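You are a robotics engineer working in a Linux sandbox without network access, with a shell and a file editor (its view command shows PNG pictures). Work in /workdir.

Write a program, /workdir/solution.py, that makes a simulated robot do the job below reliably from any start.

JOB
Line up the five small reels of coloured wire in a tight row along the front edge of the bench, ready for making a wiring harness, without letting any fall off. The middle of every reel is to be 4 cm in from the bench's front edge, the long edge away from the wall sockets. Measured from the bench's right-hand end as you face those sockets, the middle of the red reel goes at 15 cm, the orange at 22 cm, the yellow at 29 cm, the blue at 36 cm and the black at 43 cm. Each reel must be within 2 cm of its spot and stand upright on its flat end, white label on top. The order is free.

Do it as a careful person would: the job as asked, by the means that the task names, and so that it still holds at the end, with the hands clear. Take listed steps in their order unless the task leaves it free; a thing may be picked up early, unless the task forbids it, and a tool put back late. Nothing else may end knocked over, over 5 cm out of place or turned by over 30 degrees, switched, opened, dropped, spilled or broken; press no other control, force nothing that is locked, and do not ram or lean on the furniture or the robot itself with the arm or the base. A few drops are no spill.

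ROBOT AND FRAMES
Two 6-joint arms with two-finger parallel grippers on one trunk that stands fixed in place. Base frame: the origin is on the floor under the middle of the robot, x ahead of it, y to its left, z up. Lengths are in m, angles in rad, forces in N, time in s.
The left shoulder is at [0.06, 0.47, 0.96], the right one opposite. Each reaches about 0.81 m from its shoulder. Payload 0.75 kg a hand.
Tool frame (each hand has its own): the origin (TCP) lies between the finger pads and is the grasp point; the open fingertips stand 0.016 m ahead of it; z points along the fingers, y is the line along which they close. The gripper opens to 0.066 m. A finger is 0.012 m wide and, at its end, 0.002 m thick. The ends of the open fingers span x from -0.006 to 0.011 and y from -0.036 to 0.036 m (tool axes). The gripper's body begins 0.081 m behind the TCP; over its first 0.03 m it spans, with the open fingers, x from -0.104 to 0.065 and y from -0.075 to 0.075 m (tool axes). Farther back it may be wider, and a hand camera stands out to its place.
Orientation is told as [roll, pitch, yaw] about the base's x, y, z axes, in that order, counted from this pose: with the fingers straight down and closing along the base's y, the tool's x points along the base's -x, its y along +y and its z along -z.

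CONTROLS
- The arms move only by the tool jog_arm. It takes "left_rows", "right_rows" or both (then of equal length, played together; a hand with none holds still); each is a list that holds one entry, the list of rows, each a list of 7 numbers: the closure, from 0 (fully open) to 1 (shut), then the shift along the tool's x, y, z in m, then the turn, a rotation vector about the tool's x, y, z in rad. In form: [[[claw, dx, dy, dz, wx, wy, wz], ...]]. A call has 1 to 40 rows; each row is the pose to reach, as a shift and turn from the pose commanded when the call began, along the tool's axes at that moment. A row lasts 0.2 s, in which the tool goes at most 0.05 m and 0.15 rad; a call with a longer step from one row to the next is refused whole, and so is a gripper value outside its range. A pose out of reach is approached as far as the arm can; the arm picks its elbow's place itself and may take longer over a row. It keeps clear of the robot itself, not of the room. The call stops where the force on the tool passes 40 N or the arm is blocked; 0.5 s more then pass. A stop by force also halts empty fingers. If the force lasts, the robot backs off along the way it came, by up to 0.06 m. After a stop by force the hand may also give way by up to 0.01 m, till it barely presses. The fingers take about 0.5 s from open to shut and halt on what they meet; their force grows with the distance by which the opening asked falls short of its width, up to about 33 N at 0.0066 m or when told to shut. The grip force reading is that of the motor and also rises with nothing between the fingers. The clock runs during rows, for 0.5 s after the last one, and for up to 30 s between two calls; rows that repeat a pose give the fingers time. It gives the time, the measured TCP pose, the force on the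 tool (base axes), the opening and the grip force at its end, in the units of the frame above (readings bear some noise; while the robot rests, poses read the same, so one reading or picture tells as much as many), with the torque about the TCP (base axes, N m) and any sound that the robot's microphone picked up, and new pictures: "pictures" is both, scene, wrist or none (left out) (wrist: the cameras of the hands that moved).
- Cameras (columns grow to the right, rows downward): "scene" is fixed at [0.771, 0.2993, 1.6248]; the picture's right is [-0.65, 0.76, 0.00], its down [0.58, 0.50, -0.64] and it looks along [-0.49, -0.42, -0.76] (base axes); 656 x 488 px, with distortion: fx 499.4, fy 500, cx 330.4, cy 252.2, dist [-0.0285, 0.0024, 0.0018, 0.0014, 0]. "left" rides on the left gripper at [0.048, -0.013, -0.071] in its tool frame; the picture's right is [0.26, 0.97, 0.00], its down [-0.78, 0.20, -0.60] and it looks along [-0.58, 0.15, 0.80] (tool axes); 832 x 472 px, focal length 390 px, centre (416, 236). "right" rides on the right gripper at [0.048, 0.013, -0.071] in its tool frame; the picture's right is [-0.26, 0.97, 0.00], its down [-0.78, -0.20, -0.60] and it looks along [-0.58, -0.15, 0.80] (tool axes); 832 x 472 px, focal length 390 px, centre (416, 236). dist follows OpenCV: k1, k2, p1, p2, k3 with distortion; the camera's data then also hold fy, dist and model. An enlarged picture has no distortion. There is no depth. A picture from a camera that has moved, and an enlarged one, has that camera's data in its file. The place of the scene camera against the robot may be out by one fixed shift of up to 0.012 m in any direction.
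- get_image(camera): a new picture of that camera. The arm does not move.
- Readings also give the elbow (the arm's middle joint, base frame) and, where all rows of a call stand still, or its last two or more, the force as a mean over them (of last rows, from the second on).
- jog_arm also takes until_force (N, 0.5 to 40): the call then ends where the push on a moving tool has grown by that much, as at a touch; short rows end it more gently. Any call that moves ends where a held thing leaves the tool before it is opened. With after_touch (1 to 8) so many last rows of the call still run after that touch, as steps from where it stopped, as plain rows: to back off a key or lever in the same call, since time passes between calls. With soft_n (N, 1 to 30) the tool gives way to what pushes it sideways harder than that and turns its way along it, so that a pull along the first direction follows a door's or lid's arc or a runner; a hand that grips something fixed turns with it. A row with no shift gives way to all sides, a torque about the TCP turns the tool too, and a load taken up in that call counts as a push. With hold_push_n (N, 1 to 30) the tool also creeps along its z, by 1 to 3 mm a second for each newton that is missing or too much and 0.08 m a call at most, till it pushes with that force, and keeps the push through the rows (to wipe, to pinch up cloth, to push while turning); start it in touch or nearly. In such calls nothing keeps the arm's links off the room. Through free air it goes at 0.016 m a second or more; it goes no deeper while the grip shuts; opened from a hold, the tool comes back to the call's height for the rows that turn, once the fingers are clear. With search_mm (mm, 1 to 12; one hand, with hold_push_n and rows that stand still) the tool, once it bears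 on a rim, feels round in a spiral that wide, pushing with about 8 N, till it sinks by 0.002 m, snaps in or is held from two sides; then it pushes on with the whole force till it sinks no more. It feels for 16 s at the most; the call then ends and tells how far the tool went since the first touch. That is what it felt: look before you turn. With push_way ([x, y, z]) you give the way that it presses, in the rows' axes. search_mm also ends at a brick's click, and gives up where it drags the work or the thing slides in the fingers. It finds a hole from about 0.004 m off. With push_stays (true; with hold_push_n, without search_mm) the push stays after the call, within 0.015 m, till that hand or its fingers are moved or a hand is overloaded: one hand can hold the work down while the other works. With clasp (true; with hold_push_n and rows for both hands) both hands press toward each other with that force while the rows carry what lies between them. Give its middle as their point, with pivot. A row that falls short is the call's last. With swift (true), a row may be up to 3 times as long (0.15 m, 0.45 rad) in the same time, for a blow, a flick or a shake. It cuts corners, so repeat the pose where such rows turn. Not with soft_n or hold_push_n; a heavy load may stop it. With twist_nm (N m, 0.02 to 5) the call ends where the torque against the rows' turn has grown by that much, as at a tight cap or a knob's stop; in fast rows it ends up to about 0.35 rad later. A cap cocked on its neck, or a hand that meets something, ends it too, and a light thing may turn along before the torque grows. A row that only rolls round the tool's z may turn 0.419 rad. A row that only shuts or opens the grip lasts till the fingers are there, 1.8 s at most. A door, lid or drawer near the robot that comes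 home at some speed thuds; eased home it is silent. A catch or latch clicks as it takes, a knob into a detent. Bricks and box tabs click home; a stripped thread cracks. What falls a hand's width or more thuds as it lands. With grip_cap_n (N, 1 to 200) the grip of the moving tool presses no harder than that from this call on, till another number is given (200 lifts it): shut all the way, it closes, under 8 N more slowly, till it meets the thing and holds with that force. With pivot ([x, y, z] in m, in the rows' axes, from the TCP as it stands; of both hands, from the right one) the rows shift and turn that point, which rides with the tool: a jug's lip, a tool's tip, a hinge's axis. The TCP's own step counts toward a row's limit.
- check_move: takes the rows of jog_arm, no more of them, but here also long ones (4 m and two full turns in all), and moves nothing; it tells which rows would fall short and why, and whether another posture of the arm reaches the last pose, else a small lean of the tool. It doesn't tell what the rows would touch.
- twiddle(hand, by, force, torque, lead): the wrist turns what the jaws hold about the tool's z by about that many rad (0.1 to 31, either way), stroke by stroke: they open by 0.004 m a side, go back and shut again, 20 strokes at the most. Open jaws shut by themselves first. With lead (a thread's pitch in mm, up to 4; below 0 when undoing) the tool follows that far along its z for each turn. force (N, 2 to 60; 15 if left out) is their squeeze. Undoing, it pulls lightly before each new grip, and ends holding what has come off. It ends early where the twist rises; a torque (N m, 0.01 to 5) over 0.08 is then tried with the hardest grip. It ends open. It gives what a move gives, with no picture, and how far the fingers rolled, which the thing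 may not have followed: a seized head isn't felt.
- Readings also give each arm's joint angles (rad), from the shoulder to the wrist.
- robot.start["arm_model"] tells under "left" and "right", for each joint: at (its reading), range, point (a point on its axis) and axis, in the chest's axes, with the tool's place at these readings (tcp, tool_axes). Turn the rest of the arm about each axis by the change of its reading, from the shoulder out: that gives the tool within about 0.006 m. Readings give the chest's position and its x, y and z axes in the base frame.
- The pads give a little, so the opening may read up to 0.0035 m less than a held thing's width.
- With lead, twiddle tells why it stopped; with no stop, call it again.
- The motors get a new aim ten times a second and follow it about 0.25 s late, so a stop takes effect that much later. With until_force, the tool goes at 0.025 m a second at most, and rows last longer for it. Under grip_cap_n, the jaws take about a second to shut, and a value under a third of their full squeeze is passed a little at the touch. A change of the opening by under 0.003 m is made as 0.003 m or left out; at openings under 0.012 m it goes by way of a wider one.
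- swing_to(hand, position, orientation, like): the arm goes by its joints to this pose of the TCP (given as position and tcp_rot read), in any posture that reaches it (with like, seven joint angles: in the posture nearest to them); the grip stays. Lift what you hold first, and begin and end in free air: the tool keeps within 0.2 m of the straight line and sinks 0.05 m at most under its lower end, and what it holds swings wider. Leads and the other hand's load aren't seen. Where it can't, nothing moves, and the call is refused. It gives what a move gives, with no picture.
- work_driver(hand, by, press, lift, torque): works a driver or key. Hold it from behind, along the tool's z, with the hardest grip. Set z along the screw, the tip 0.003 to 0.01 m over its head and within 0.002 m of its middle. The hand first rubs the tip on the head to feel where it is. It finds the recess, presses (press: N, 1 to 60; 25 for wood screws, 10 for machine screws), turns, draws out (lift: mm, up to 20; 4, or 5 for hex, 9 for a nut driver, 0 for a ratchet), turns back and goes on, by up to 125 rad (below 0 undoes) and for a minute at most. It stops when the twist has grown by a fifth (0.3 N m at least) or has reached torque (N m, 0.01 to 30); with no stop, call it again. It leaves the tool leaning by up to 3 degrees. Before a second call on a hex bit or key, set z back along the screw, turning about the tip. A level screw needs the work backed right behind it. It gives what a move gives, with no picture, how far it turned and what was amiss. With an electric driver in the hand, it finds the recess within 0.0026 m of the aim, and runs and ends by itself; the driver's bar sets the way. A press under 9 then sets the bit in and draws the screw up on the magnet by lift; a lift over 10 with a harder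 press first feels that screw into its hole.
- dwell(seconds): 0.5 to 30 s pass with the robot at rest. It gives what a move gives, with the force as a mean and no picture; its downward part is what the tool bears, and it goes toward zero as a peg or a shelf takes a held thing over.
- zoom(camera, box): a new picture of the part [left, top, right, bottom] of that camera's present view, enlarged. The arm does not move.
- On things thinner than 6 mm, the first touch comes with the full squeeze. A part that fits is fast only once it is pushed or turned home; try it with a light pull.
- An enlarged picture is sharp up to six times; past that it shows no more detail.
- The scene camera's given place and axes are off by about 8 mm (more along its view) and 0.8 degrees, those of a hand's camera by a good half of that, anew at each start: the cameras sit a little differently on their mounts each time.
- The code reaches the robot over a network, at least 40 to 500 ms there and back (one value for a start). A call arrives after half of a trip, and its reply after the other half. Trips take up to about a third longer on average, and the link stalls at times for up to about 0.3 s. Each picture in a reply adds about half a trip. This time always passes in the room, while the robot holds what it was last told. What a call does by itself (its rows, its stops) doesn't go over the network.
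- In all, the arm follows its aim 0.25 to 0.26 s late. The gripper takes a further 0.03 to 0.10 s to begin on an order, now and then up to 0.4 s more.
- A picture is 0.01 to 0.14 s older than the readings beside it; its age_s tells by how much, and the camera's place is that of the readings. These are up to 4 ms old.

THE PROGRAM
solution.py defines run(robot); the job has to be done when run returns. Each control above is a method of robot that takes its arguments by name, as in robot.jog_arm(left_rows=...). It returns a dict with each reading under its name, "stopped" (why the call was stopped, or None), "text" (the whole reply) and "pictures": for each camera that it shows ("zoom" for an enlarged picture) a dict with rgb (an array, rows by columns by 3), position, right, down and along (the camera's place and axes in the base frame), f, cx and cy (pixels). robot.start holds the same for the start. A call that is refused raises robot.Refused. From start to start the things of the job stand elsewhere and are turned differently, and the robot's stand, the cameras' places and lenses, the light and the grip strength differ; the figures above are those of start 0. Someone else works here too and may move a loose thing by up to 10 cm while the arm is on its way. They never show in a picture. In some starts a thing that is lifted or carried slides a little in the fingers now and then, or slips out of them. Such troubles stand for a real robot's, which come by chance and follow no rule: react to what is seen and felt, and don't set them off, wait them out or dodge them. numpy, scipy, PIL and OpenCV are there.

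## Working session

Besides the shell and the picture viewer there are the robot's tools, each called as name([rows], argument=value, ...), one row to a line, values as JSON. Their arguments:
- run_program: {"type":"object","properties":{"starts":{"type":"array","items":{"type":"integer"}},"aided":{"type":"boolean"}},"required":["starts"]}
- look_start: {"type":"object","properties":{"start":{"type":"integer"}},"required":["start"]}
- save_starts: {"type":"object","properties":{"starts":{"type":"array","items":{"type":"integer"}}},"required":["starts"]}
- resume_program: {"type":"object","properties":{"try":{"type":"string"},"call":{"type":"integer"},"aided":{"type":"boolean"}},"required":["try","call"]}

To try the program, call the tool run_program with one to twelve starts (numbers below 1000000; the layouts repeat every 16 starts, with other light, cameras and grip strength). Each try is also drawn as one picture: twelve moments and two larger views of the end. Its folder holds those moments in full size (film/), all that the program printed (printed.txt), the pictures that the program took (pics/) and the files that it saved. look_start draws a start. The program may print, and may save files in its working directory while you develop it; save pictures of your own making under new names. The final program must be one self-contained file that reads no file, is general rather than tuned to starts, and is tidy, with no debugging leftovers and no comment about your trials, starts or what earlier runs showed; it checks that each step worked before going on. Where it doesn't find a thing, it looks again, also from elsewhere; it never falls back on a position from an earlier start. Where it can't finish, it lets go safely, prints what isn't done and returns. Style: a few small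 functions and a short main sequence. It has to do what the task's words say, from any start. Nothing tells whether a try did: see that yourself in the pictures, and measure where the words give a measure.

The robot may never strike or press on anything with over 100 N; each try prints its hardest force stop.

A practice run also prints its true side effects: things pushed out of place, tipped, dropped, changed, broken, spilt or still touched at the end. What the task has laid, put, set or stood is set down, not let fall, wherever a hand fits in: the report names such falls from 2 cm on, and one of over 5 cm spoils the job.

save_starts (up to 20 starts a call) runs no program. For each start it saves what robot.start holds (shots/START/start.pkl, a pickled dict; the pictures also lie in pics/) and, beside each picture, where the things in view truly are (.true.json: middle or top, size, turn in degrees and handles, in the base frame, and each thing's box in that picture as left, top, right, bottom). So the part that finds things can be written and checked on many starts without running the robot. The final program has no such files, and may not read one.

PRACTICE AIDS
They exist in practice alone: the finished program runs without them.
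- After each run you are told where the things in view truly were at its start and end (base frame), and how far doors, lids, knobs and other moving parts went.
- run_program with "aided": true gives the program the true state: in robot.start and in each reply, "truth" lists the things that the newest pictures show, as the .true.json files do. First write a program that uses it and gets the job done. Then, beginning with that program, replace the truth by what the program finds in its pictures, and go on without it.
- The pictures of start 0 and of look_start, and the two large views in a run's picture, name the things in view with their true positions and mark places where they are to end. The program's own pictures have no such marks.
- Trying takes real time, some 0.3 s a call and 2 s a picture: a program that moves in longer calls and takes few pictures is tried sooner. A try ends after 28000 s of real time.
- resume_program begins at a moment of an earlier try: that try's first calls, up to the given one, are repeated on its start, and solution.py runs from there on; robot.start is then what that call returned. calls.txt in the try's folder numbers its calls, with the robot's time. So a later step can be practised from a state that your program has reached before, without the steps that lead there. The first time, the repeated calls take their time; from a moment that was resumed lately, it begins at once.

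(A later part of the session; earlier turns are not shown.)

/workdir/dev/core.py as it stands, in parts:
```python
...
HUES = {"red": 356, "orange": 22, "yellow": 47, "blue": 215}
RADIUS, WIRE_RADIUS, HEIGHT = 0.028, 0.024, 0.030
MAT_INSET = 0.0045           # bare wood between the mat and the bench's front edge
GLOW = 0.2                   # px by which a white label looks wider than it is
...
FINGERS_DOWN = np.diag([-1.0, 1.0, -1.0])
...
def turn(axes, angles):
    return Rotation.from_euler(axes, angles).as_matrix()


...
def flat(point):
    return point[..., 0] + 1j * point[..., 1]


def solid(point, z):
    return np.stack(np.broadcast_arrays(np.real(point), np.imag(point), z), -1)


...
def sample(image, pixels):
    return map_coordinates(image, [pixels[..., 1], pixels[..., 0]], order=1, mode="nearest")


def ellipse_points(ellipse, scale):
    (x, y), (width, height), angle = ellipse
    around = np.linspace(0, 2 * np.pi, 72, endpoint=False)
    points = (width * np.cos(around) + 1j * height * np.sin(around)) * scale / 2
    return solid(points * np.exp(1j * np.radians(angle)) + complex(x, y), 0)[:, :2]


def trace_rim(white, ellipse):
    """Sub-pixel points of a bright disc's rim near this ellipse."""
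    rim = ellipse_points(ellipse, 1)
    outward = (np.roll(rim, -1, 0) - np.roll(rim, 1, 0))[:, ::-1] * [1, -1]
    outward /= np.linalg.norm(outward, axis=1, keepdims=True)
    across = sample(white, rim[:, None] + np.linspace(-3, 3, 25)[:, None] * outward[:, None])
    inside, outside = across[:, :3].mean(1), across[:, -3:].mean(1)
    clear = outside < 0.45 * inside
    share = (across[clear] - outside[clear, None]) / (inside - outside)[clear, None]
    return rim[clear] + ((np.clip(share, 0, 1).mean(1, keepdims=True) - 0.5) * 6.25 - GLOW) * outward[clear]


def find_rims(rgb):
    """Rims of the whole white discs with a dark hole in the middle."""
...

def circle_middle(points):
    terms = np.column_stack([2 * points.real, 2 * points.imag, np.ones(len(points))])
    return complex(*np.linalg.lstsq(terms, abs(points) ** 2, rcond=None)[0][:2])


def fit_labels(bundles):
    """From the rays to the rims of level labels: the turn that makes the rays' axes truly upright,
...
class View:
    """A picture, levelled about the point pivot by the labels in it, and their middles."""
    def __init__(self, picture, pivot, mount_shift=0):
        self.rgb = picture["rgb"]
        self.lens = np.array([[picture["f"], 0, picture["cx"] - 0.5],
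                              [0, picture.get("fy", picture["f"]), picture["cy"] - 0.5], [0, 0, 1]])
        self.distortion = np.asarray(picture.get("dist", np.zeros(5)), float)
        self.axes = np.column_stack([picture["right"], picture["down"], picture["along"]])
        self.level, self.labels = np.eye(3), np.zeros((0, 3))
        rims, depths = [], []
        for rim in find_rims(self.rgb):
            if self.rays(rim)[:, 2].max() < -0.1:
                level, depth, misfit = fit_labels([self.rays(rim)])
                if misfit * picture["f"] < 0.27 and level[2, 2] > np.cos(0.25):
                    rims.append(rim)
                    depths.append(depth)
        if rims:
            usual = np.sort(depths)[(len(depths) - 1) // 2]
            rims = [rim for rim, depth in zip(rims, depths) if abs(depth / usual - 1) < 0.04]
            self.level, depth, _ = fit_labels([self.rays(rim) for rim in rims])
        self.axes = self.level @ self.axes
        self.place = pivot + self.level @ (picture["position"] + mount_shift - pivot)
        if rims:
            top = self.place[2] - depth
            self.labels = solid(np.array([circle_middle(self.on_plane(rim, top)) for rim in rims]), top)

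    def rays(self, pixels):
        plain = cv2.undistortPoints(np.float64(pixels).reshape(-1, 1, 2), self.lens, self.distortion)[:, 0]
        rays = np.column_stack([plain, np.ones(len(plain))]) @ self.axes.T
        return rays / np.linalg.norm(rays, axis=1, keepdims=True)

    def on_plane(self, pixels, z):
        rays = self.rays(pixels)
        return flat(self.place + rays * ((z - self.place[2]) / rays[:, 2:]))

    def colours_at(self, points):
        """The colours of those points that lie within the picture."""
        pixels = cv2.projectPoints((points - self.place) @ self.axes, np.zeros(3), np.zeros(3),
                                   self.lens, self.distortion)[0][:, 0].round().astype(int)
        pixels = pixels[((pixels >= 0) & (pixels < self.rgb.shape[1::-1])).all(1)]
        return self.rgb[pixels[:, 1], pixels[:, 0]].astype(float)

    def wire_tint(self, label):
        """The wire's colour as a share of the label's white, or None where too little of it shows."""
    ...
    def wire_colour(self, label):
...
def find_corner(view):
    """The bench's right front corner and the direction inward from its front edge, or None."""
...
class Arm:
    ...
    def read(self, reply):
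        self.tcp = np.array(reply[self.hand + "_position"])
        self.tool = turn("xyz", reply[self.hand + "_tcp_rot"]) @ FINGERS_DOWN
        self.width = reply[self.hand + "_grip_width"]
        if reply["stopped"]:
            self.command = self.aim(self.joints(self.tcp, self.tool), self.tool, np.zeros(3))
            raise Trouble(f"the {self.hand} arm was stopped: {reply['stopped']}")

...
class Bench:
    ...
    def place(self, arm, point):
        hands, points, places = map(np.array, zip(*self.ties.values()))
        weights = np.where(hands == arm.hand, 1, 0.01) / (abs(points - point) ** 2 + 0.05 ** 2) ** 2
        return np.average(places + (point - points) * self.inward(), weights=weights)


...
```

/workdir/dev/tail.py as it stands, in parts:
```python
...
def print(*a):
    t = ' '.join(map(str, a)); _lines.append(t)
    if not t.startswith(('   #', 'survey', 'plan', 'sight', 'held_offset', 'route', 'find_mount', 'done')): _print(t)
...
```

```bash
cd /workdir; grep -n -B9 -A3 -m1 "not where" runs/009_start5/log.txt | cut -c1-200; echo; grep -B9 -A8 "not where" runs/009_start1/log.txt | cut -c1-200; echo; grep -B9 -A8 "not where" runs/009_start4/log.txt | cut -c1-200; ls runs/009_start5/pics | grep png | tr '\n' ' '
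```

```text
204-plan cost 2.8 orange right (150.3,350.3) -> (40.0,220.0) lean 30 yaws [47.15   66.3198]
205-   #157 t217.7 swing_to  right p[ 0.4606 -0.0363  0.9406] r[ 0.    -0.501  0.822] F[-4.8 -3.5  3.3] w0.0661  
206-   #158 get_image {'camera': 'right'} [ 0.393 -0.2    0.815] [0.5   0.002 0.815] [ 0.395 -0.058  0.815] [0.391 0.014 0.815] [0.391 0.082 0.815]
207-sight [0.4969 0.0108 0.8283] diff [-3.6319  5.7418 -2.9476] level [2.5554 3.5068 0.    ]
208-   #159 t220.1 jog_arm 8 right p[ 0.4816 -0.0042  0.8629] r[-0.086 -0.527  0.865] F[ -9.3 -13.1   2.1] w0.0661  
209-   #160 t221.3 jog_arm 3 right p[ 0.4805 -0.0063  0.8558] r[-0.087 -0.522  0.867] F[4.  4.9 5.2] w0.0661  
210-   #161 t222.5 jog_arm 3 right p[ 0.4801 -0.0086  0.8574] r[-0.088 -0.524  0.862] F[ 7.6 10.3 -6.5] w0.0661  
211-   #162 t223.7 jog_arm 3 right p[ 0.4812 -0.0042  0.8607] r[-0.087 -0.532  0.866] F[-3.3 -6.1  2.2] w0.0661  
212-   #163 get_image {'camera': 'right'} [ 0.393 -0.2    0.815] [0.5   0.002 0.815] [ 0.395 -0.058  0.815] [0.391 0.014 0.815] [0.391 0.082 0.815]
213:the orange reel is not where it was
214-   #164 t225.1 jog_arm 3 right p[ 0.4812 -0.0041  0.8607] r[-0.087 -0.532  0.866] F[-4.9 -7.5  1.8] w0.0661  
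215-   #165 t227.3 jog_arm 8 right p[ 0.4688 -0.0148  0.9   ] r[-0.089 -0.53   0.871] F[13.5 15.8 -3.1] w0.0661  
216-   #166 t229.1 jog_arm 6 right p[ 0.453  -0.0272  0.9783] r[-0.084 -0.542  0.864] F[ 1.4  1.8 -7.7] w0.0661  

plan cost 0.7 blue left (130.3,569.2) -> (40.0,360.0) lean 10 yaws [-29.8478 -53.6453]
   #32 t50.4 swing_to  right p[ 0.2609 -0.3485  1.0556] r[-0.005  0.019  0.4  ] F[9.  7.5 6.7] w0.0659  
   #33 t52.2 swing_to  left p[0.459  0.2395 0.9492] r[ 0.    -0.149 -0.517] F[-14.3   7.3  -2.4] w0.0659  
   #34 get_image {'camera': 'left'} [ 0.499 -0.108  0.815] [0.51  0.11  0.815] [ 0.387 -0.06   0.815] [0.48  0.22  0.815] [0.52  0.    0.815]
sight [0.4804 0.2229 0.83  ] diff [-0.7136 -5.1714  2.0894] level [ 2.7685 -3.8339  0.    ]
   #35 t55.1 jog_arm 8 left p[0.4731 0.2264 0.8653] r[-0.073 -0.129 -0.506] F[ 1.8 -2.   5.6] w0.0659  
   #36 t56.6 jog_arm 3 left p[0.4738 0.2274 0.8653] r[-0.077 -0.133 -0.506] F[10.4 -6.8 -5.4] w0.0659  
   #37 t58.0 jog_arm 3 left p[0.4733 0.2256 0.8679] r[-0.073 -0.138 -0.508] F[13.3 -6.1 -4.6] w0.0659  
   #38 get_image {'camera': 'left'} [ 0.499 -0.108  0.815] [0.51  0.11  0.815] [ 0.387 -0.06   0.815] [0.525 0.176 0.815] [0.52  0.    0.815]
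the blue reel is not where it was
   #39 t60.0 jog_arm 3 left p[0.4731 0.2257 0.8681] r[-0.073 -0.138 -0.508] F[13.8 -7.6 -3.5] w0.0659  
   #40 t62.5 jog_arm 8 left p[0.4708 0.2283 0.9145] r[-0.075 -0.148 -0.511] F[-2.6  0.9 -9.7] w0.0659  
   #41 t64.6 jog_arm 6 left p[0.4676 0.2361 0.9956] r[-0.073 -0.148 -0.506] F[-2.5  1.3 -8.3] w0.0659  
   #42 t66.3 swing_to  left p[0.2634 0.3475 1.0564] r[-0.005  0.012 -0.399] F[10.  -4.   4.8] w0.0659  
   #43 t68.2 swing_to  right p[ 0.2486 -0.1531  1.158 ] r[-0.059 -0.204  0.269] F[ -5.1 -14.3 -12.9] w0.0659  
   #44 t70.0 jog_arm 3 right p[ 0.2484 -0.1524  1.1585] r[-0.063 -0.21   0.27 ] F[ -4.3 -10.8  -8.5] w0.0  
   #45 get_image {'camera': 'right'} [ 0.499 -0.108  0.815] [0.51  0.11  0.815] [ 0.387 -0.06   0.815] [0.525 0.176 0.815] [0.52  0.    0.815]
   #46 t72.3 jog_arm 3 right p[ 0.2482 -0.1526  1.1587] r[-0.063 -0.208  0.27 ] F[-5.1 -9.4 -8.3] w0.0659  

   #30 t40.0 jog_arm 3 right p[ 0.2605 -0.3456  1.1909] r[-0.052 -0.168  0.295] F[ 1.7 -0.4  0.7] w0.0657  
   #31 get_image {'camera': 'right'} [ 0.477 -0.191  0.815] [0.46  0.06  0.815] [ 0.452 -0.282  0.815] [0.43  0.17  0.815] [ 0.47  -0.05   0.815]
survey {'red': '(177.4,207.8)', 'black': '(170.7,349.3)', 'yellow': '(152.5,116.6)', 'blue': '(130.4,569.4)', 'top': np.float64(0.8313), 'yaw': np.float64(1.79)}
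plan cost 0.7 red right (177.4,207.8) -> (40.0,150.0) lean 10 yaws [34.2988 38.2277]
   #32 t42.3 swing_to  right p[ 0.463  -0.1938  0.9537] r[-0.004 -0.152  0.597] F[-14.1  -7.8  -2.5] w0.0657  
   #33 get_image {'camera': 'right'} [ 0.477 -0.191  0.815] [0.46  0.06  0.815] [ 0.452 -0.282  0.815] [0.43  0.17  0.815] [ 0.47  -0.05   0.815]
sight [ 0.4796 -0.1904  0.8306] diff [-3.8037 -9.2186 -0.7076] level [-0.0083  0.1707  0.    ]
   #34 t45.1 jog_arm 8 right p[ 0.4739 -0.1943  0.867 ] r[-0.004 -0.169  0.595] F[1.6 2.1 6.4] w0.0657  
   #35 get_image {'camera': 'right'} [ 0.512 -0.141  0.815] [0.46  0.06  0.815] [ 0.452 -0.282  0.815] [0.43  0.17  0.815] [ 0.47  -0.05   0.815]
the red reel is not where it was
   #36 t46.9 jog_arm 3 right p[ 0.4735 -0.1946  0.8663] r[-0.004 -0.169  0.595] F[0.4 1.4 5.5] w0.0657  
   #37 t49.2 jog_arm 8 right p[ 0.4706 -0.1959  0.9092] r[-0.006 -0.168  0.595] F[ 1.6 -0.1 -8.9] w0.0657  
   #38 t51.2 jog_arm 6 right p[ 0.4646 -0.1992  0.9912] r[-0.005 -0.176  0.595] F[ 0.7  0.8 -8.5] w0.0657  
   #39 t52.8 swing_to  right p[ 0.2087 -0.2043  1.1583] r[-0.058 -0.174  0.274] F[ 5.4 12.   8.7] w0.0657  
   #40 t54.6 jog_arm 3 right p[ 0.2076 -0.2051  1.1575] r[-0.061 -0.173  0.276] F[4.9 7.3 2.6] w0.0  
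   #41 get_image {'camera': 'right'} [ 0.512 -0.141  0.815] [0.46  0.06  0.815] [ 0.452 -0.282  0.815] [0.43  0.17  0.815] [ 0.47  -0.05   0.815]
   #42 t57.2 jog_arm 3 right p[ 0.2075 -0.2051  1.1574] r[-0.061 -0.173  0.276] F[0.9 3.7 5.5] w0.0661  
   #43 get_image {'camera': 'right'} [ 0.512 -0.141  0.815] [0.46  0.06  0.815] [ 0.452 -0.282  0.815] [0.43  0.17  0.815] [ 0.47  -0.05   0.815]
000_left.png 000_right.png 000_scene.png 002_left.png 005_right.png 010_right.png 013_right.png 016_left.png 020_left.png 025_left.png 028_left.png 039_right.png 041_right.png 045_left.png 051_left.png 056_left.png 059_left.png 070_right.png 072_right.png 075_right.png 079_right.png 084_right.png 087_right.png 096_right.png 099_right.png 101_right.png 106_right.png 113_right.png 115_right.png 125_right.png 129_left.png 135_left.png 139_left.png 143_left.png 146_left.png 158_right.png 163_left.png 165_left.png 167_left.png 172_left.png 174_left.png 184_right.png 187_right.png 193_right.png 200_right.png 203_right.png 206_right.png 213_right.png 216_right.png 218_right.png 225_right.png 228_right.png 233_right.png 239_right.png 242_right.png 246_right.png 252_right.png 255_right.png 260_right.png 266_right.png 269_right.png 274_right.png 280_right.png 283_right.png 289_right.png 295_right.png 298_right.png 303_right.png 309_right.png 312_right.png 318_right.png 324_right.png 327_right.png 333_right.png 339_right.png 342_right.png 347_right.png 354_right.png 357_right.png 360_right.png 367_right.png 370_right.png 372_right.png 378_right.png 381_right.png 387_right.png 393_right.png 396_right.png 401_right.png 408_right.png 411_right.png 416_right.png 422_right.png 426_right.png 431_right.png 437_right.png 
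```

```bash
cd /workdir; grep -n get_image runs/009_start5/calls.txt | sed -n 28,36p; python - <<'E'
import cv2,numpy as np
ims=[cv2.imread(f'runs/009_start5/pics/{n}_right.png') for n in ('184','187','193','200')]
cv2.imwrite('/tmp/t.png',np.vstack([np.hstack(ims[:2]),np.hstack(ims[2:])]))
E
cat runs/009_start5/pics/193_right.json
```

```text
107:107 146.5 s get_image
112:112 152.7 s get_image
115:115 155.3 s get_image
119:119 160.5 s get_image
121:121 165.6 s get_image
132:132 182.0 s get_image
136:136 187.4 s get_image
138:138 189.8 s get_image
140:140 191.2 s get_image
{"position": [0.4169, -0.0496, 0.8962], "right": [-0.5629, 0.8247, 0.0554], "down": [0.3463, 0.1744, 0.9218], "along": [0.7505, 0.5381, -0.3837], "f": 389.5, "cx": 416.0, "cy": 236.0, "age_s": 0.036}
```

View /tmp/t.png

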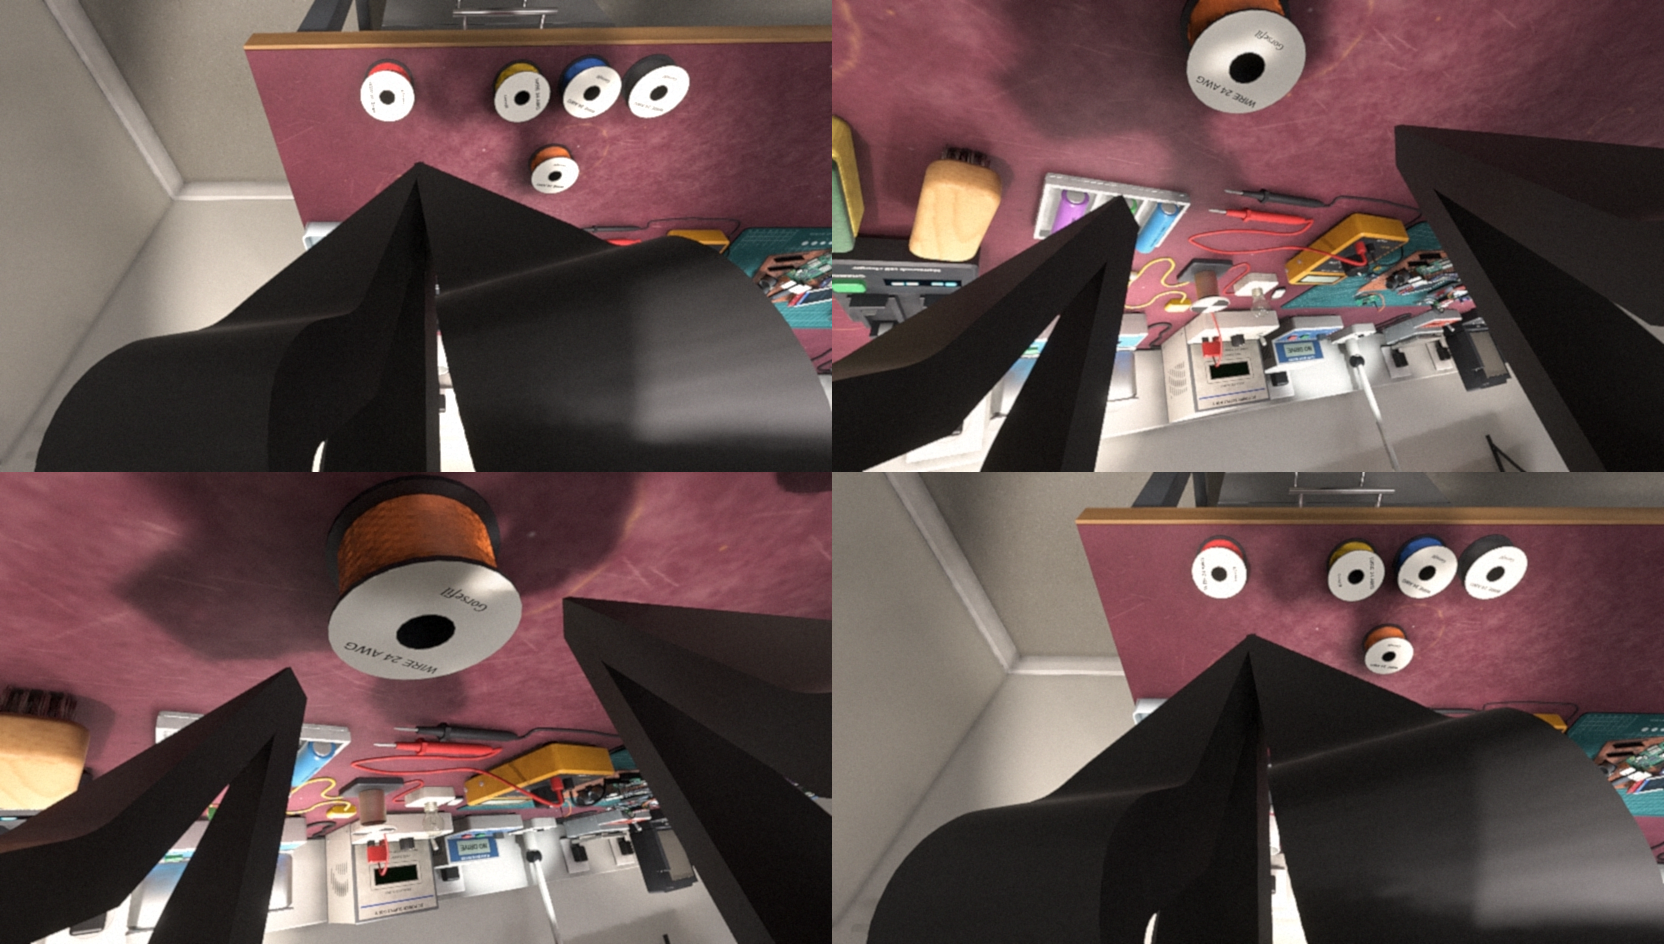

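```bash
cd /workdir/dev; cat > reg.py <<'E'
import pickle,glob,json,re,sys,numpy as np,cv2
import core
from core import *
NAMES=['red','orange','yellow','blue','black']
def shots(run):
    """yields (call no, picture, tcp, tool, mount shift, truth, grip width)"""
    t0,log=pickle.load(open(run+'/log.pkl','rb'))
    files=sorted(f for f in glob.glob(run+'/pics/*.png') if not f.split('/')[-1].startswith('000'))
    txt=open(run+'/log.txt').read()
    sh=[np.array(m.split(),float) for m in re.findall(r'find_mount_shift \[(.*)\]',txt)]
    sh=dict(left=sh[0],right=sh[1]); last={}; k=0
    for n,(name,kw,r) in enumerate(log,1):
        if name=='get_image':
            f=files[k];k+=1;h=kw['camera']; assert h in f
            p=json.load(open(f[:-4]+'.json')); p={a:np.array(b) if isinstance(b,list) else b for a,b in p.items()}
            p['rgb']=cv2.imread(f)[...,::-1].copy()
            tcp=np.array(last[h+'_position']);tool=turn('xyz',last[h+'_tcp_rot'])@FINGERS_DOWN
            yield f,p,tcp,tool,sh[h],[np.array(t['centre']) for t in r.get('truth',[]) if 'reel' in t['name']],last[h+'_grip_width']
        else: last=r
if __name__=='__main__':
    for run in sys.argv[1:]:
        for f,p,tcp,tool,sh,T,w in shots(run):
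            if tcp[2]>1.0 or len(T)!=5: continue
            k=int(np.argmin([abs(flat(t-tcp-tool[:,2]*(tcp[2]-.82))) for t in T])); t=T[k]+[0,0,.015]
            v=View(p,tcp,tool@sh)
            near=[l for l in v.labels if np.linalg.norm(l-t)<.03]
            kind='held' if w<.06 else 'near' if tcp[2]<.9 else 'far '
            if not near:
                v.axes=np.column_stack([p["right"], p["down"], p["along"]])
                print(f[8:],kind,NAMES[k],'MISS',[(len(r),round(fit_labels([v.rays(r)])[2]*390,2)) for r in find_rims(p['rgb'])]); continue
            col=v.wire_colour(near[0]); tint=v.wire_tint(near[0])
            print(f[8:],kind,NAMES[k],'ok' if col==NAMES[k] else f'COL {col}',((near[0]-t)*1000).round(1),None if tint is None else cv2.cvtColor(np.float32([[tint]]), cv2.COLOR_RGB2HSV)[0, 0].round(2))
E
python reg.py ../runs/009_start* > /tmp/reg.txt; grep -c . /tmp/reg.txt; grep -v ' ok ' /tmp/reg.txt | grep -v held; grep held /tmp/reg.txt | awk '{print $4}' | sort | uniq -c;  grep held /tmp/reg.txt | grep MISS | head -30
```

```text
240
009_start1/pics/015_right.png far  yellow COL None [ 2.5  5.4 -0.6] None
009_start1/pics/042_left.png far  blue COL None [ 0.4  2.9 -0. ] None
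009_start1/pics/060_right.png far  red COL None [ 0.8  6.3 -1. ] None
009_start1/pics/066_right.png near red COL None [ 1.2  5.5 -0.3] None
009_start1/pics/090_left.png far  blue COL None [-0.2  2.3  1.7] None
009_start2/pics/015_right.png far  yellow COL None [2.1 1.7 0.1] None
009_start2/pics/020_right.png near yellow COL None [1.3 3.2 0.5] None
009_start2/pics/022_right.png near yellow COL None [1.2 3.3 0.2] None
009_start2/pics/044_right.png far  red COL None [ 1.6  2.6 -0.1] None
009_start2/pics/048_right.png near red COL None [0.4 4.  0.3] None
009_start2/pics/073_left.png far  blue COL None [ 1.5 -1.6 -0.8] None
009_start2/pics/076_left.png near blue COL None [ 1.4 -2.6 -0.2] None
009_start3/pics/015_right.png far  yellow COL None [ 2.5 -2.4  0. ] None
009_start3/pics/019_right.png near yellow COL None [ 1.8 -2.1 -0.2] None
009_start3/pics/057_left.png far  blue COL None [ 2.9  3.1 -2.1] None
009_start3/pics/096_right.png far  red COL None [ 1.8 -2.7 -0.7] None
009_start3/pics/132_right.png far  black COL None [ 3.1 -3.6 -1.2] None
009_start4/pics/040_right.png far  red COL None [2.6 0.6 0.6] None
009_start4/pics/042_right.png near red MISS [(69, np.float64(0.62))]
009_start4/pics/066_right.png far  red COL None [2.2 0.9 0.6] None
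009_start4/pics/070_right.png near red COL None [2.  0.8 0.6] None
009_start4/pics/106_right.png far  yellow COL None [2.2 0.5 0.1] None
009_start4/pics/109_right.png near yellow COL None [1.9 0.3 0.2] None
009_start4/pics/144_left.png far  blue COL None [ 1.9 -0.9 -1.9] None
009_start4/pics/147_left.png near blue COL None [ 2.2 -0.5 -1.4] None
009_start4/pics/239_right.png far  orange COL None [2.7 1.  1.3] None
009_start4/pics/241_right.png near orange COL None [1.8 0.8 1.6] None
009_start5/pics/016_left.png far  blue COL None [ 3.6  3.7 -0.5] None
009_start5/pics/020_left.png near blue COL None [ 2.   3.1 -0.7] None
009_start5/pics/045_left.png far  blue COL None [ 3.5  5.  -1.7] None
009_start5/pics/051_left.png near blue COL None [ 3.4  4.6 -1.4] None
009_start5/pics/075_right.png far  yellow COL None [ 3.   3.3 -1.5] None
009_start5/pics/079_right.png near yellow COL None [ 1.3  4.7 -1.2] None
009_start5/pics/101_right.png far  red COL None [ 2.2  5.5 -1.9] None
009_start5/pics/106_right.png near red COL None [ 1.2  5.2 -1.3] None
009_start5/pics/163_left.png far  orange COL None [ 5.4  5.8 -2.7] None
009_start5/pics/193_right.png near orange MISS []
009_start5/pics/206_right.png near orange MISS []
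009_start5/pics/218_right.png near orange MISS []
009_start5/pics/233_right.png near orange MISS []
009_start5/pics/246_right.png near orange MISS []
009_start5/pics/260_right.png near orange MISS []
009_start5/pics/274_right.png near orange MISS []
009_start5/pics/289_right.png near orange MISS []
009_start5/pics/303_right.png near orange MISS []
009_start5/pics/318_right.png near orange MISS []
009_start5/pics/333_right.png near orange MISS []
009_start5/pics/347_right.png near orange MISS []
009_start5/pics/360_right.png near orange MISS []
009_start5/pics/372_right.png near orange MISS []
009_start5/pics/387_right.png near orange MISS []
009_start5/pics/401_right.png near orange MISS []
009_start5/pics/416_right.png near orange MISS []
009_start5/pics/431_right.png near orange MISS []
009_start6/pics/028_right.png far  red COL None [2.3 1.8 0.1] None
009_start6/pics/031_right.png near red COL None [1.9 1.6 0.7] None
009_start6/pics/070_right.png far  yellow COL None [1.8 1.4 0.2] None
009_start6/pics/073_right.png near yellow COL None [1.6 1.2 0.8] None
009_start6/pics/113_left.png far  blue COL None [0.7 2.9 0.4] None
009_start6/pics/116_left.png near blue COL None [2.1 2.7 2.2] None
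009_start6/pics/152_left.png far  black COL None [3.5 7.7 0.3] None
009_start6/pics/188_left.png far  orange COL None [3.3 7.2 0.1] None
009_start7/pics/051_right.png far  blue COL None [-3.8  3.7  1.7] None
009_start7/pics/078_right.png far  yellow COL None [0.2 2.1 1.3] None
009_start7/pics/110_right.png far  red COL None [-1.8  2.4  0.8] None
009_start7/pics/195_right.png far  orange COL None [-2.6  2.9  1.7] None
009_start8/pics/050_right.png far  red COL None [ 2.2  5.8 -2.6] None
009_start8/pics/079_right.png far  yellow COL None [ 2.6  4.2 -1.6] None
009_start8/pics/138_left.png far  orange COL None [ 6.8  9.6 -4.6] None
009_start8/pics/194_right.png far  orange COL None [ 2.7  5.9 -3.6] None
     62 MISS
     32 ok
009_start1/pics/027_right.png held yellow MISS [(72, np.float64(0.24)), (72, np.float64(0.19)), (71, np.float64(0.2))]
009_start1/pics/097_left.png held blue MISS []
009_start1/pics/101_left.png held blue MISS []
009_start1/pics/127_left.png held black MISS []
009_start1/pics/129_left.png held black MISS []
009_start1/pics/154_left.png held orange MISS []
009_start1/pics/156_left.png held orange MISS []
009_start1/pics/181_right.png held orange MISS []
009_start1/pics/183_right.png held orange MISS []
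009_start2/pics/027_right.png held yellow MISS []
009_start2/pics/030_right.png held yellow MISS [(72, np.float64(0.24)), (72, np.float64(0.19)), (66, np.float64(0.22))]
009_start2/pics/085_left.png held blue MISS []
009_start2/pics/113_left.png held black MISS []
009_start2/pics/116_left.png held black MISS []
009_start2/pics/140_left.png held orange MISS []
009_start2/pics/143_left.png held orange MISS []
009_start3/pics/069_left.png held blue MISS [(72, np.float64(0.25))]
009_start3/pics/148_right.png held black MISS []
009_start3/pics/177_left.png held orange MISS []
009_start3/pics/179_left.png held orange MISS []
009_start4/pics/078_right.png held red MISS []
009_start4/pics/118_right.png held yellow MISS [(72, np.float64(0.24)), (72, np.float64(0.19)), (56, np.float64(0.19))]
009_start4/pics/154_left.png held blue MISS []
009_start4/pics/194_right.png held black MISS []
009_start4/pics/224_left.png held orange MISS []
009_start4/pics/226_left.png held orange MISS []
009_start4/pics/252_right.png held orange MISS [(72, np.float64(0.68)), (72, np.float64(0.43))]
009_start5/pics/025_left.png held blue MISS []
009_start5/pics/028_left.png held blue MISS [(72, np.float64(0.16)), (72, np.float64(0.27))]
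009_start5/pics/056_left.png held blue MISS [(72, np.float64(0.22)), (72, np.float64(0.16))]
```

```bash
cd /workdir/dev; python - <<'E'
from core import *
rgb=cv2.imread('../runs/009_start5/pics/193_right.png')[...,::-1]
white = rgb.min(2).astype(np.float32)
for level in (230, 200, 170, 145, 120, 100, 80, 65, 50):
    contours, tree = cv2.findContours((white > level).astype(np.uint8), cv2.RETR_CCOMP, cv2.CHAIN_APPROX_NONE)
    for c,l in zip(contours,tree[0]):
        if l[3]<0 and cv2.pointPolygonTest(c,(425,185),False)>0:
            e=cv2.fitEllipse(c); print(level,e,cv2.contourArea(c)/(np.pi*e[1][0]*e[1][1]/4),l,len(trace_rim(white**2.2,e)))
print(white[185,380:530:8]);print(white[80:220:6,440])
fs=['1/pics/097_left','1/pics/127_left','2/pics/027_right','2/pics/113_left','3/pics/148_right','4/pics/252_right']
ims=[cv2.imread(f'../runs/009_start{n}.png')[:330,100:732] for n in fs]
cv2.imwrite('/tmp/t.png',np.vstack([np.hstack(ims[i:i+2]) for i in (0,2,4)]))
E
```

```text
145 ((429.0901794433594, 154.46958923339844), (92.14965057373047, 161.50486755371094), 74.49205780029297) 0.5740547701681109 [ -1 513 515  -1] 0
120 ((420.9601745605469, 157.4280548095703), (96.95198822021484, 195.75299072265625), 81.6170425415039) 0.9299406287475129 [ -1 150 152  -1] 28
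100 ((490.84521484375, 319.418701171875), (393.1623229980469, 425.69970703125), 7.986540794372559) 0.5771830186268522 [388 250 252  -1] 6
80 ((405.82574462890625, 202.05857849121094), (507.8446350097656, 684.272705078125), 111.54644775390625) 0.4357540697353077 [856 473 475  -1] 0
65 ((418.11181640625, 188.23497009277344), (541.517333984375, 782.3049926757812), 89.0199203491211) 0.5451903533335086 [ -1 214 216  -1] 0
50 ((397.21484375, 211.25880432128906), (538.8673095703125, 760.2183227539062), 85.23851776123047) 0.6400778008086715 [ -1 168 170  -1] 0
[145. 120. 131. 143. 148. 150. 151. 149. 150. 152. 152. 156. 157. 161.
  84.  88.  82.  93.  92.]
[ 38.  15.  90.  92.  90.  91.  98.  82. 115. 124. 129.   2.   0.   0.
   4.   0. 151. 152. 153. 158. 159.  52.  52.  49.]
```

View /tmp/t.png

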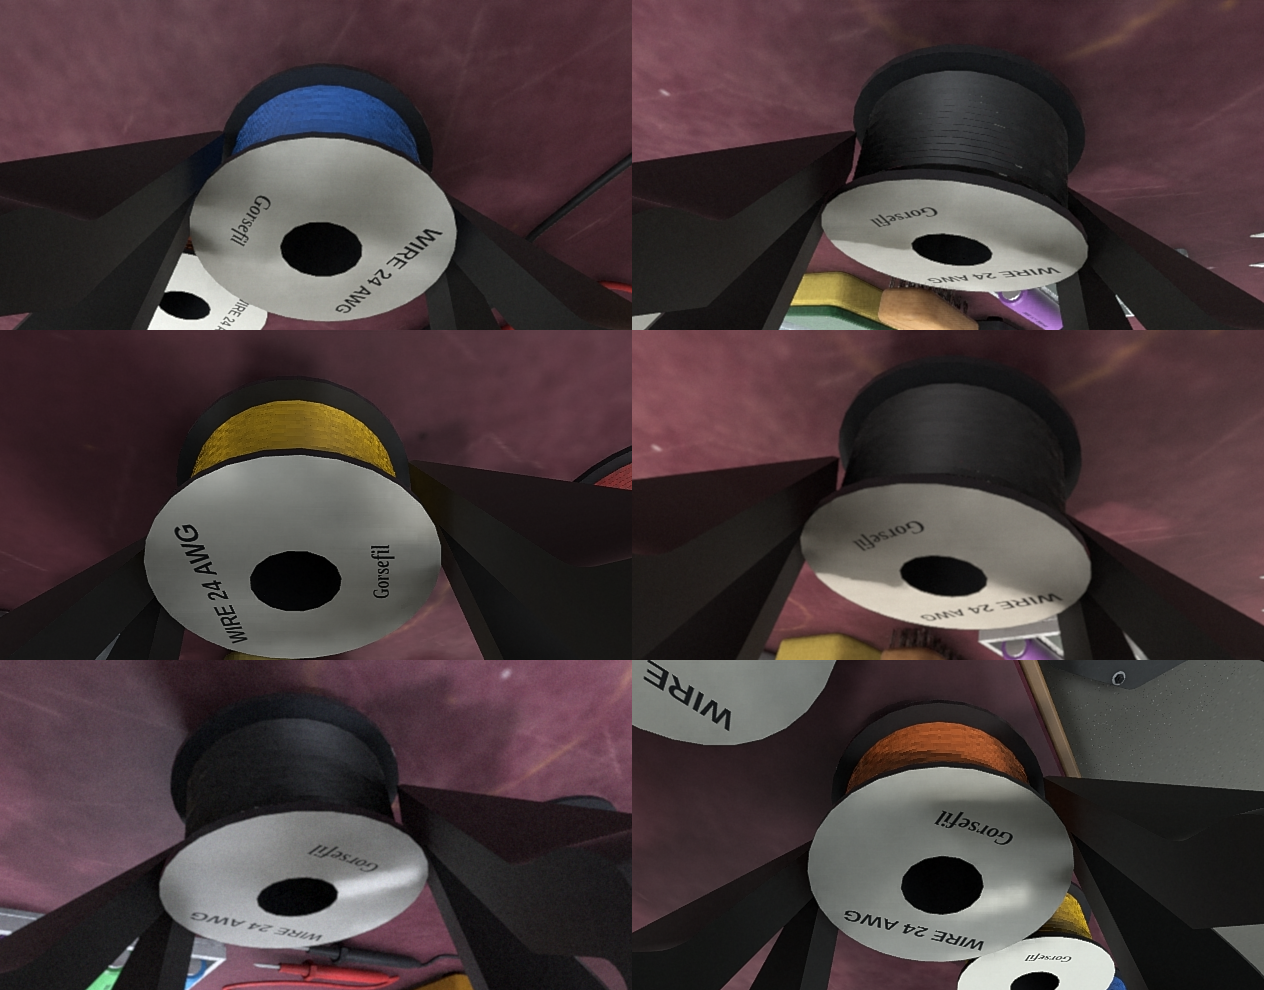

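```bash
cd /workdir/dev; cp core.py core_v1.py; python - <<'E'
from reg import *
rs=[]
for run in ['../runs/009_start2','../runs/009_start7']:
  for f,p,tcp,tool,sh,T,w in shots(run):
    if tcp[2]>.9 or w<.06: continue
    v=View(p,tcp,tool@sh)
    l=v.labels[0]; rr=np.linspace(.005,.012,141)
    pts=solid(flat(l)+rr[:,None]*np.exp(1j*np.arange(40)),l[2]).reshape(-1,3)
    prof=np.median((v.colours_at(pts).min(1)**2.2).reshape(141,40)/ (v.colours_at(pts).min(1)**2.2).reshape(141,40)[-1],1)
    rs.append(rr[np.argmax(prof>.5)])
print(np.round(rs,4))
E
python - <<'E'
s=open('/workdir/dev/core.py').read()
a=s.index('def trace_rim'); b=s.index('def circle_middle')
s=s[:a]+'''def off_ellipse(points, ellipse):
    """About how many pixels the points lie from an ellipse."""
    middle, (width, height), angle = ellipse
    arms = flat(points - middle) / np.exp(1j * np.radians(angle))
    return abs(arms) * abs(1 - 0.5 / (np.hypot(arms.real / (width + 1e-9), arms.imag / (height + 1e-9)) + 1e-9))


def best_ellipse(points):
    """The ellipse on which most of the points lie, and which those are."""
    points = np.float32(points)
    draws = np.random.default_rng(0).random((120, len(points))).argsort(1)[:, :6]
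    near = max((off_ellipse(points, cv2.fitEllipse(points[draw])) < 1 for draw in draws), key=np.sum)
    ellipse = cv2.fitEllipse(points[near] if near.sum() > 5 else points)
    return ellipse, off_ellipse(points, ellipse) < 1


def find_holes(white):
    """Ellipses of the dark round spots that have a wide bright ring about them."""
    holes = []
    for level in (20, 35, 55, 80, 110):
        for contour in cv2.findContours(np.uint8(white < level), cv2.RETR_LIST, cv2.CHAIN_APPROX_NONE)[0]:
            if not 10 <= len(contour) < 400:
                continue
            middle, (short, long), angle = cv2.fitEllipse(contour)
            hole = middle, (short + 1, long + 1), angle
            if not (0 < 0.12 * long < short and abs(cv2.contourArea(contour) / (np.pi * short * long / 4) - 1) < 0.12):
                continue
            ring = sample(white, ellipse_points(hole, 1.8))
            if np.percentile(ring, 15) > 1.6 * level > 3 * sample(white, ellipse_points(hole, 0.3)).mean():
                holes = [other for other in holes if np.linalg.norm(np.subtract(other[0], middle)) > short] + [hole]
    return holes


def trace_rim(white, light, middle, guess):
    """Sub-pixel points of a label's rim, from a guess of it; hidden parts are left out."""
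    spokes = middle + np.linspace(0.75, 1.3, 56)[:, None] * (guess - middle)[:, None]
    along = sample(white, spokes)
    edge = 2 + np.argmax(along[:, :-4] - along[:, 4:], 1)
    ellipse, near = best_ellipse(spokes[np.arange(len(spokes)), edge])
    if near.sum() < 36:
        return guess[:0]
    rim = ellipse_points(ellipse, 1)
    outward = (np.roll(rim, -1, 0) - np.roll(rim, 1, 0))[:, ::-1] * [1, -1]
    outward /= np.linalg.norm(outward, axis=1, keepdims=True)
    across = sample(light, rim[:, None] + np.linspace(-3, 3, 25)[:, None] * outward[:, None])
    inside, outside = across[:, :3].mean(1), across[:, -3:].mean(1)
    clear = outside < 0.45 * inside
    share = (across[clear] - outside[clear, None]) / (inside - outside)[clear, None]
    rim = rim[clear] + ((np.clip(share, 0, 1).mean(1, keepdims=True) - 0.5) * 6.25 - GLOW) * outward[clear]
    return rim[best_ellipse(rim)[1]] if len(rim) >= 36 else rim


'''+s[b:]
s=s.replace('''        for rim in find_rims(self.rgb):
            if self.rays(rim)[:, 2].max() < -0.1:
                level, depth, misfit = fit_labels([self.rays(rim)])
                if misfit * picture["f"] < 0.27 and level[2, 2] > np.cos(0.25):
                    rims.append(rim)
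                    depths.append(depth)
''','''        for rim in self.find_rims():
            level, depth, misfit = fit_labels([self.rays(rim)])
            if misfit * picture["f"] < 0.35 and level[2, 2] > np.cos(0.25):
                rims.append(rim)
                depths.append(depth)
''')
s=s.replace('''self.level, self.labels = np.eye(3), np.zeros((0, 3))''','''self.place, self.level, self.labels = picture["position"], np.eye(3), np.zeros((0, 3))''')
s=s.replace('''    def colours_at(self, points):
        """The colours of those points that lie within the picture."""
        pixels = cv2.projectPoints((points - self.place) @ self.axes, np.zeros(3), np.zeros(3),
                                   self.lens, self.distortion)[0][:, 0].round().astype(int)
''','''    def pixels(self, points):
        seen = (points - self.place) @ self.axes
        return cv2.projectPoints(seen, np.zeros(3), np.zeros(3), self.lens, self.distortion)[0][:, 0]

    def find_rims(self):
        """Rims of the white labels, each found from the dark hole in its middle."""
        smooth = cv2.GaussianBlur(np.float32(self.rgb), (0, 0), 0.7)
        white, light = np.maximum(2 * smooth.min(2) - smooth.max(2), 0), np.float32(self.rgb.min(2)) ** 2.2
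        below = self.place[2] - 1
        for hole in find_holes(white):
            if self.rays(ellipse_points(hole, 3.5))[:, 2].max() < -0.05:
                ring = self.on_plane(ellipse_points(hole, 1), below)
                guess = self.pixels(solid(ring.mean() + (ring - ring.mean()) * RADIUS / HOLE_RADIUS, below))
                rim = trace_rim(white, light, np.array(hole[0]), guess)
                if len(rim) >= MINRIM and self.rays(rim)[:, 2].max() < -0.05:
                    yield rim

    def colours_at(self, points):
        """The colours of those points that lie within the picture."""
        pixels = self.pixels(points).round().astype(int)
''')
s=s.replace("RADIUS, WIRE_RADIUS, HEIGHT = 0.028, 0.024, 0.030","RADIUS, WIRE_RADIUS, HOLE_RADIUS, HEIGHT = 0.028, 0.024, 0.008, 0.030\nMINRIM = 48")
open('/workdir/dev/core.py','w').write(s)
s=open('/workdir/dev/reg.py').read()
s=s.replace("for r in find_rims(p['rgb'])","for r in v.find_rims()").replace("round(fit_labels([v.rays(r)])[2]*390,2)","round(float(fit_labels([v.rays(r)])[2]*390),2)")
s=s.replace("'ok' if col==NAMES[k]","'ok' if col in(NAMES[k],None)")
open('/workdir/dev/reg.py','w').write(s)
E
time python reg.py ../runs/009_start* > /tmp/reg.txt; grep -c . /tmp/reg.txt; grep -v ' ok ' /tmp/reg.txt | head -50
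```

```text
[0.0089 0.0089 0.0089 0.0089 0.0088 0.0088 0.0089 0.0088 0.0086 0.0087
 0.0089 0.0089 0.0089 0.0089 0.0089 0.0089 0.0089 0.0089 0.0089]
240
009_start1/pics/027_right.png held yellow MISS [(71, 0.2), (72, 0.19), (72, 0.19)]
009_start2/pics/030_right.png held yellow MISS [(70, 0.24), (72, 0.22), (72, 0.18)]
009_start3/pics/027_right.png held yellow MISS [(70, 0.17), (56, 0.38), (72, 0.18), (59, 0.16)]
009_start4/pics/118_right.png held yellow MISS [(72, 0.2), (72, 0.18), (72, 0.17)]
009_start4/pics/252_right.png held orange MISS [(66, 0.23), (61, 0.2), (65, 0.16), (63, 0.17)]
009_start5/pics/028_left.png held blue MISS [(66, 0.19), (72, 0.26), (72, 0.21)]
009_start5/pics/056_left.png held blue MISS [(66, 0.17), (72, 0.21), (72, 0.17)]
009_start5/pics/059_left.png held blue MISS [(66, 0.16), (72, 0.25), (72, 0.19)]
009_start5/pics/087_right.png held yellow MISS [(67, 0.18), (72, 0.22), (72, 0.2)]
009_start6/pics/084_right.png held yellow MISS [(70, 0.18), (72, 0.19), (72, 0.17)]
009_start7/pics/096_right.png held yellow MISS [(66, 0.18), (72, 0.16), (67, 0.28)]
009_start8/pics/033_left.png held blue MISS [(66, 0.2), (72, 0.26), (71, 0.3)]
009_start8/pics/091_right.png held yellow MISS [(62, 0.22), (50, 0.24), (72, 0.2)]
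real	0m29.762s
user	0m29.307s
sys	0m0.838s
```

```bash
cd /workdir/dev; sed -i 's/= 0.028, 0.024, 0.008, 0.030/= 0.028, 0.024, 0.0089, 0.030/' core.py; cat > reg2.py <<'E'
from reg import *
import time
E=[];bad=0;nl=[];tt=[]
for run in sys.argv[1:]:
    t0,log=pickle.load(open(run+'/log.pkl','rb'))
    b=[t for t in t0 if 'bench' in t['name']][0]['centre'];corner=complex(b[0]-.423,b[1]-.9)
    for f,p,tcp,tool,sh,T,w in shots(run):
        if tcp[2]<1.08 or len(T)!=5: continue
        t1=time.time();v=View(p,tcp,tool@sh)
        c=find_corner(v) if len(v.labels)>1 else None
        tt.append(time.time()-t1)
        nl.append(len(v.labels))
        if not c: print(f[8:],'no corner',len(v.labels)); continue
        T=np.array([flat(t)-corner for t in T])
        for l in v.labels:
            q=(flat(l)-c[0])/c[1];k=np.argmin(abs(T-q));e=(q-T[k])*1000;col=v.wire_colour(l)
            E.append(e)
            if abs(e)>4.5 or col!=NAMES[k]: print(f[8:],NAMES[k],col,np.round(e,1),len(v.labels),round(l[2],4),v.wire_tint(l))
E=np.array(E);print(len(E),E.mean().round(2),E.real.std().round(2),E.imag.std().round(2),abs(E).max().round(1),np.bincount(nl),np.mean(tt),np.max(tt))
E
python reg2.py ../runs/009_start* | tail -50
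```

```text
009_start3/pics/049_right.png no corner 1
009_start3/pics/088_right.png no corner 1
009_start3/pics/125_right.png no corner 1
009_start4/pics/029_right.png no corner 1
009_start4/pics/035_right.png no corner 4
009_start4/pics/037_right.png no corner 1
009_start4/pics/135_right.png no corner 1
009_start4/pics/173_right.png no corner 1
009_start6/pics/104_right.png no corner 1
009_start6/pics/143_right.png no corner 1
560 (0.62-0.43j) 0.3 0.63 3.0 [ 0  9 19 41 32 55] 0.13645999401043624 0.1682438850402832
```

```bash
cd /workdir; ls runs/009_start4/pics | grep png | head -18 | tr '\n' ' '; python - <<'E'
import cv2,numpy as np,glob
fs=sorted(glob.glob('runs/009_start4/pics/*.png'))[5:15]
ims=[cv2.resize(cv2.imread(f),(624,354)) for f in fs[:9]]
cv2.imwrite('/tmp/t.png',np.vstack([np.hstack(ims[i:i+3]) for i in (0,3,6)]))
E
```

```text
000_left.png 000_right.png 000_scene.png 002_left.png 006_right.png 011_right.png 013_right.png 017_right.png 019_right.png 023_right.png 025_right.png 029_right.png 031_right.png 035_right.png 037_right.png 040_right.png 042_right.png 050_right.png 
```

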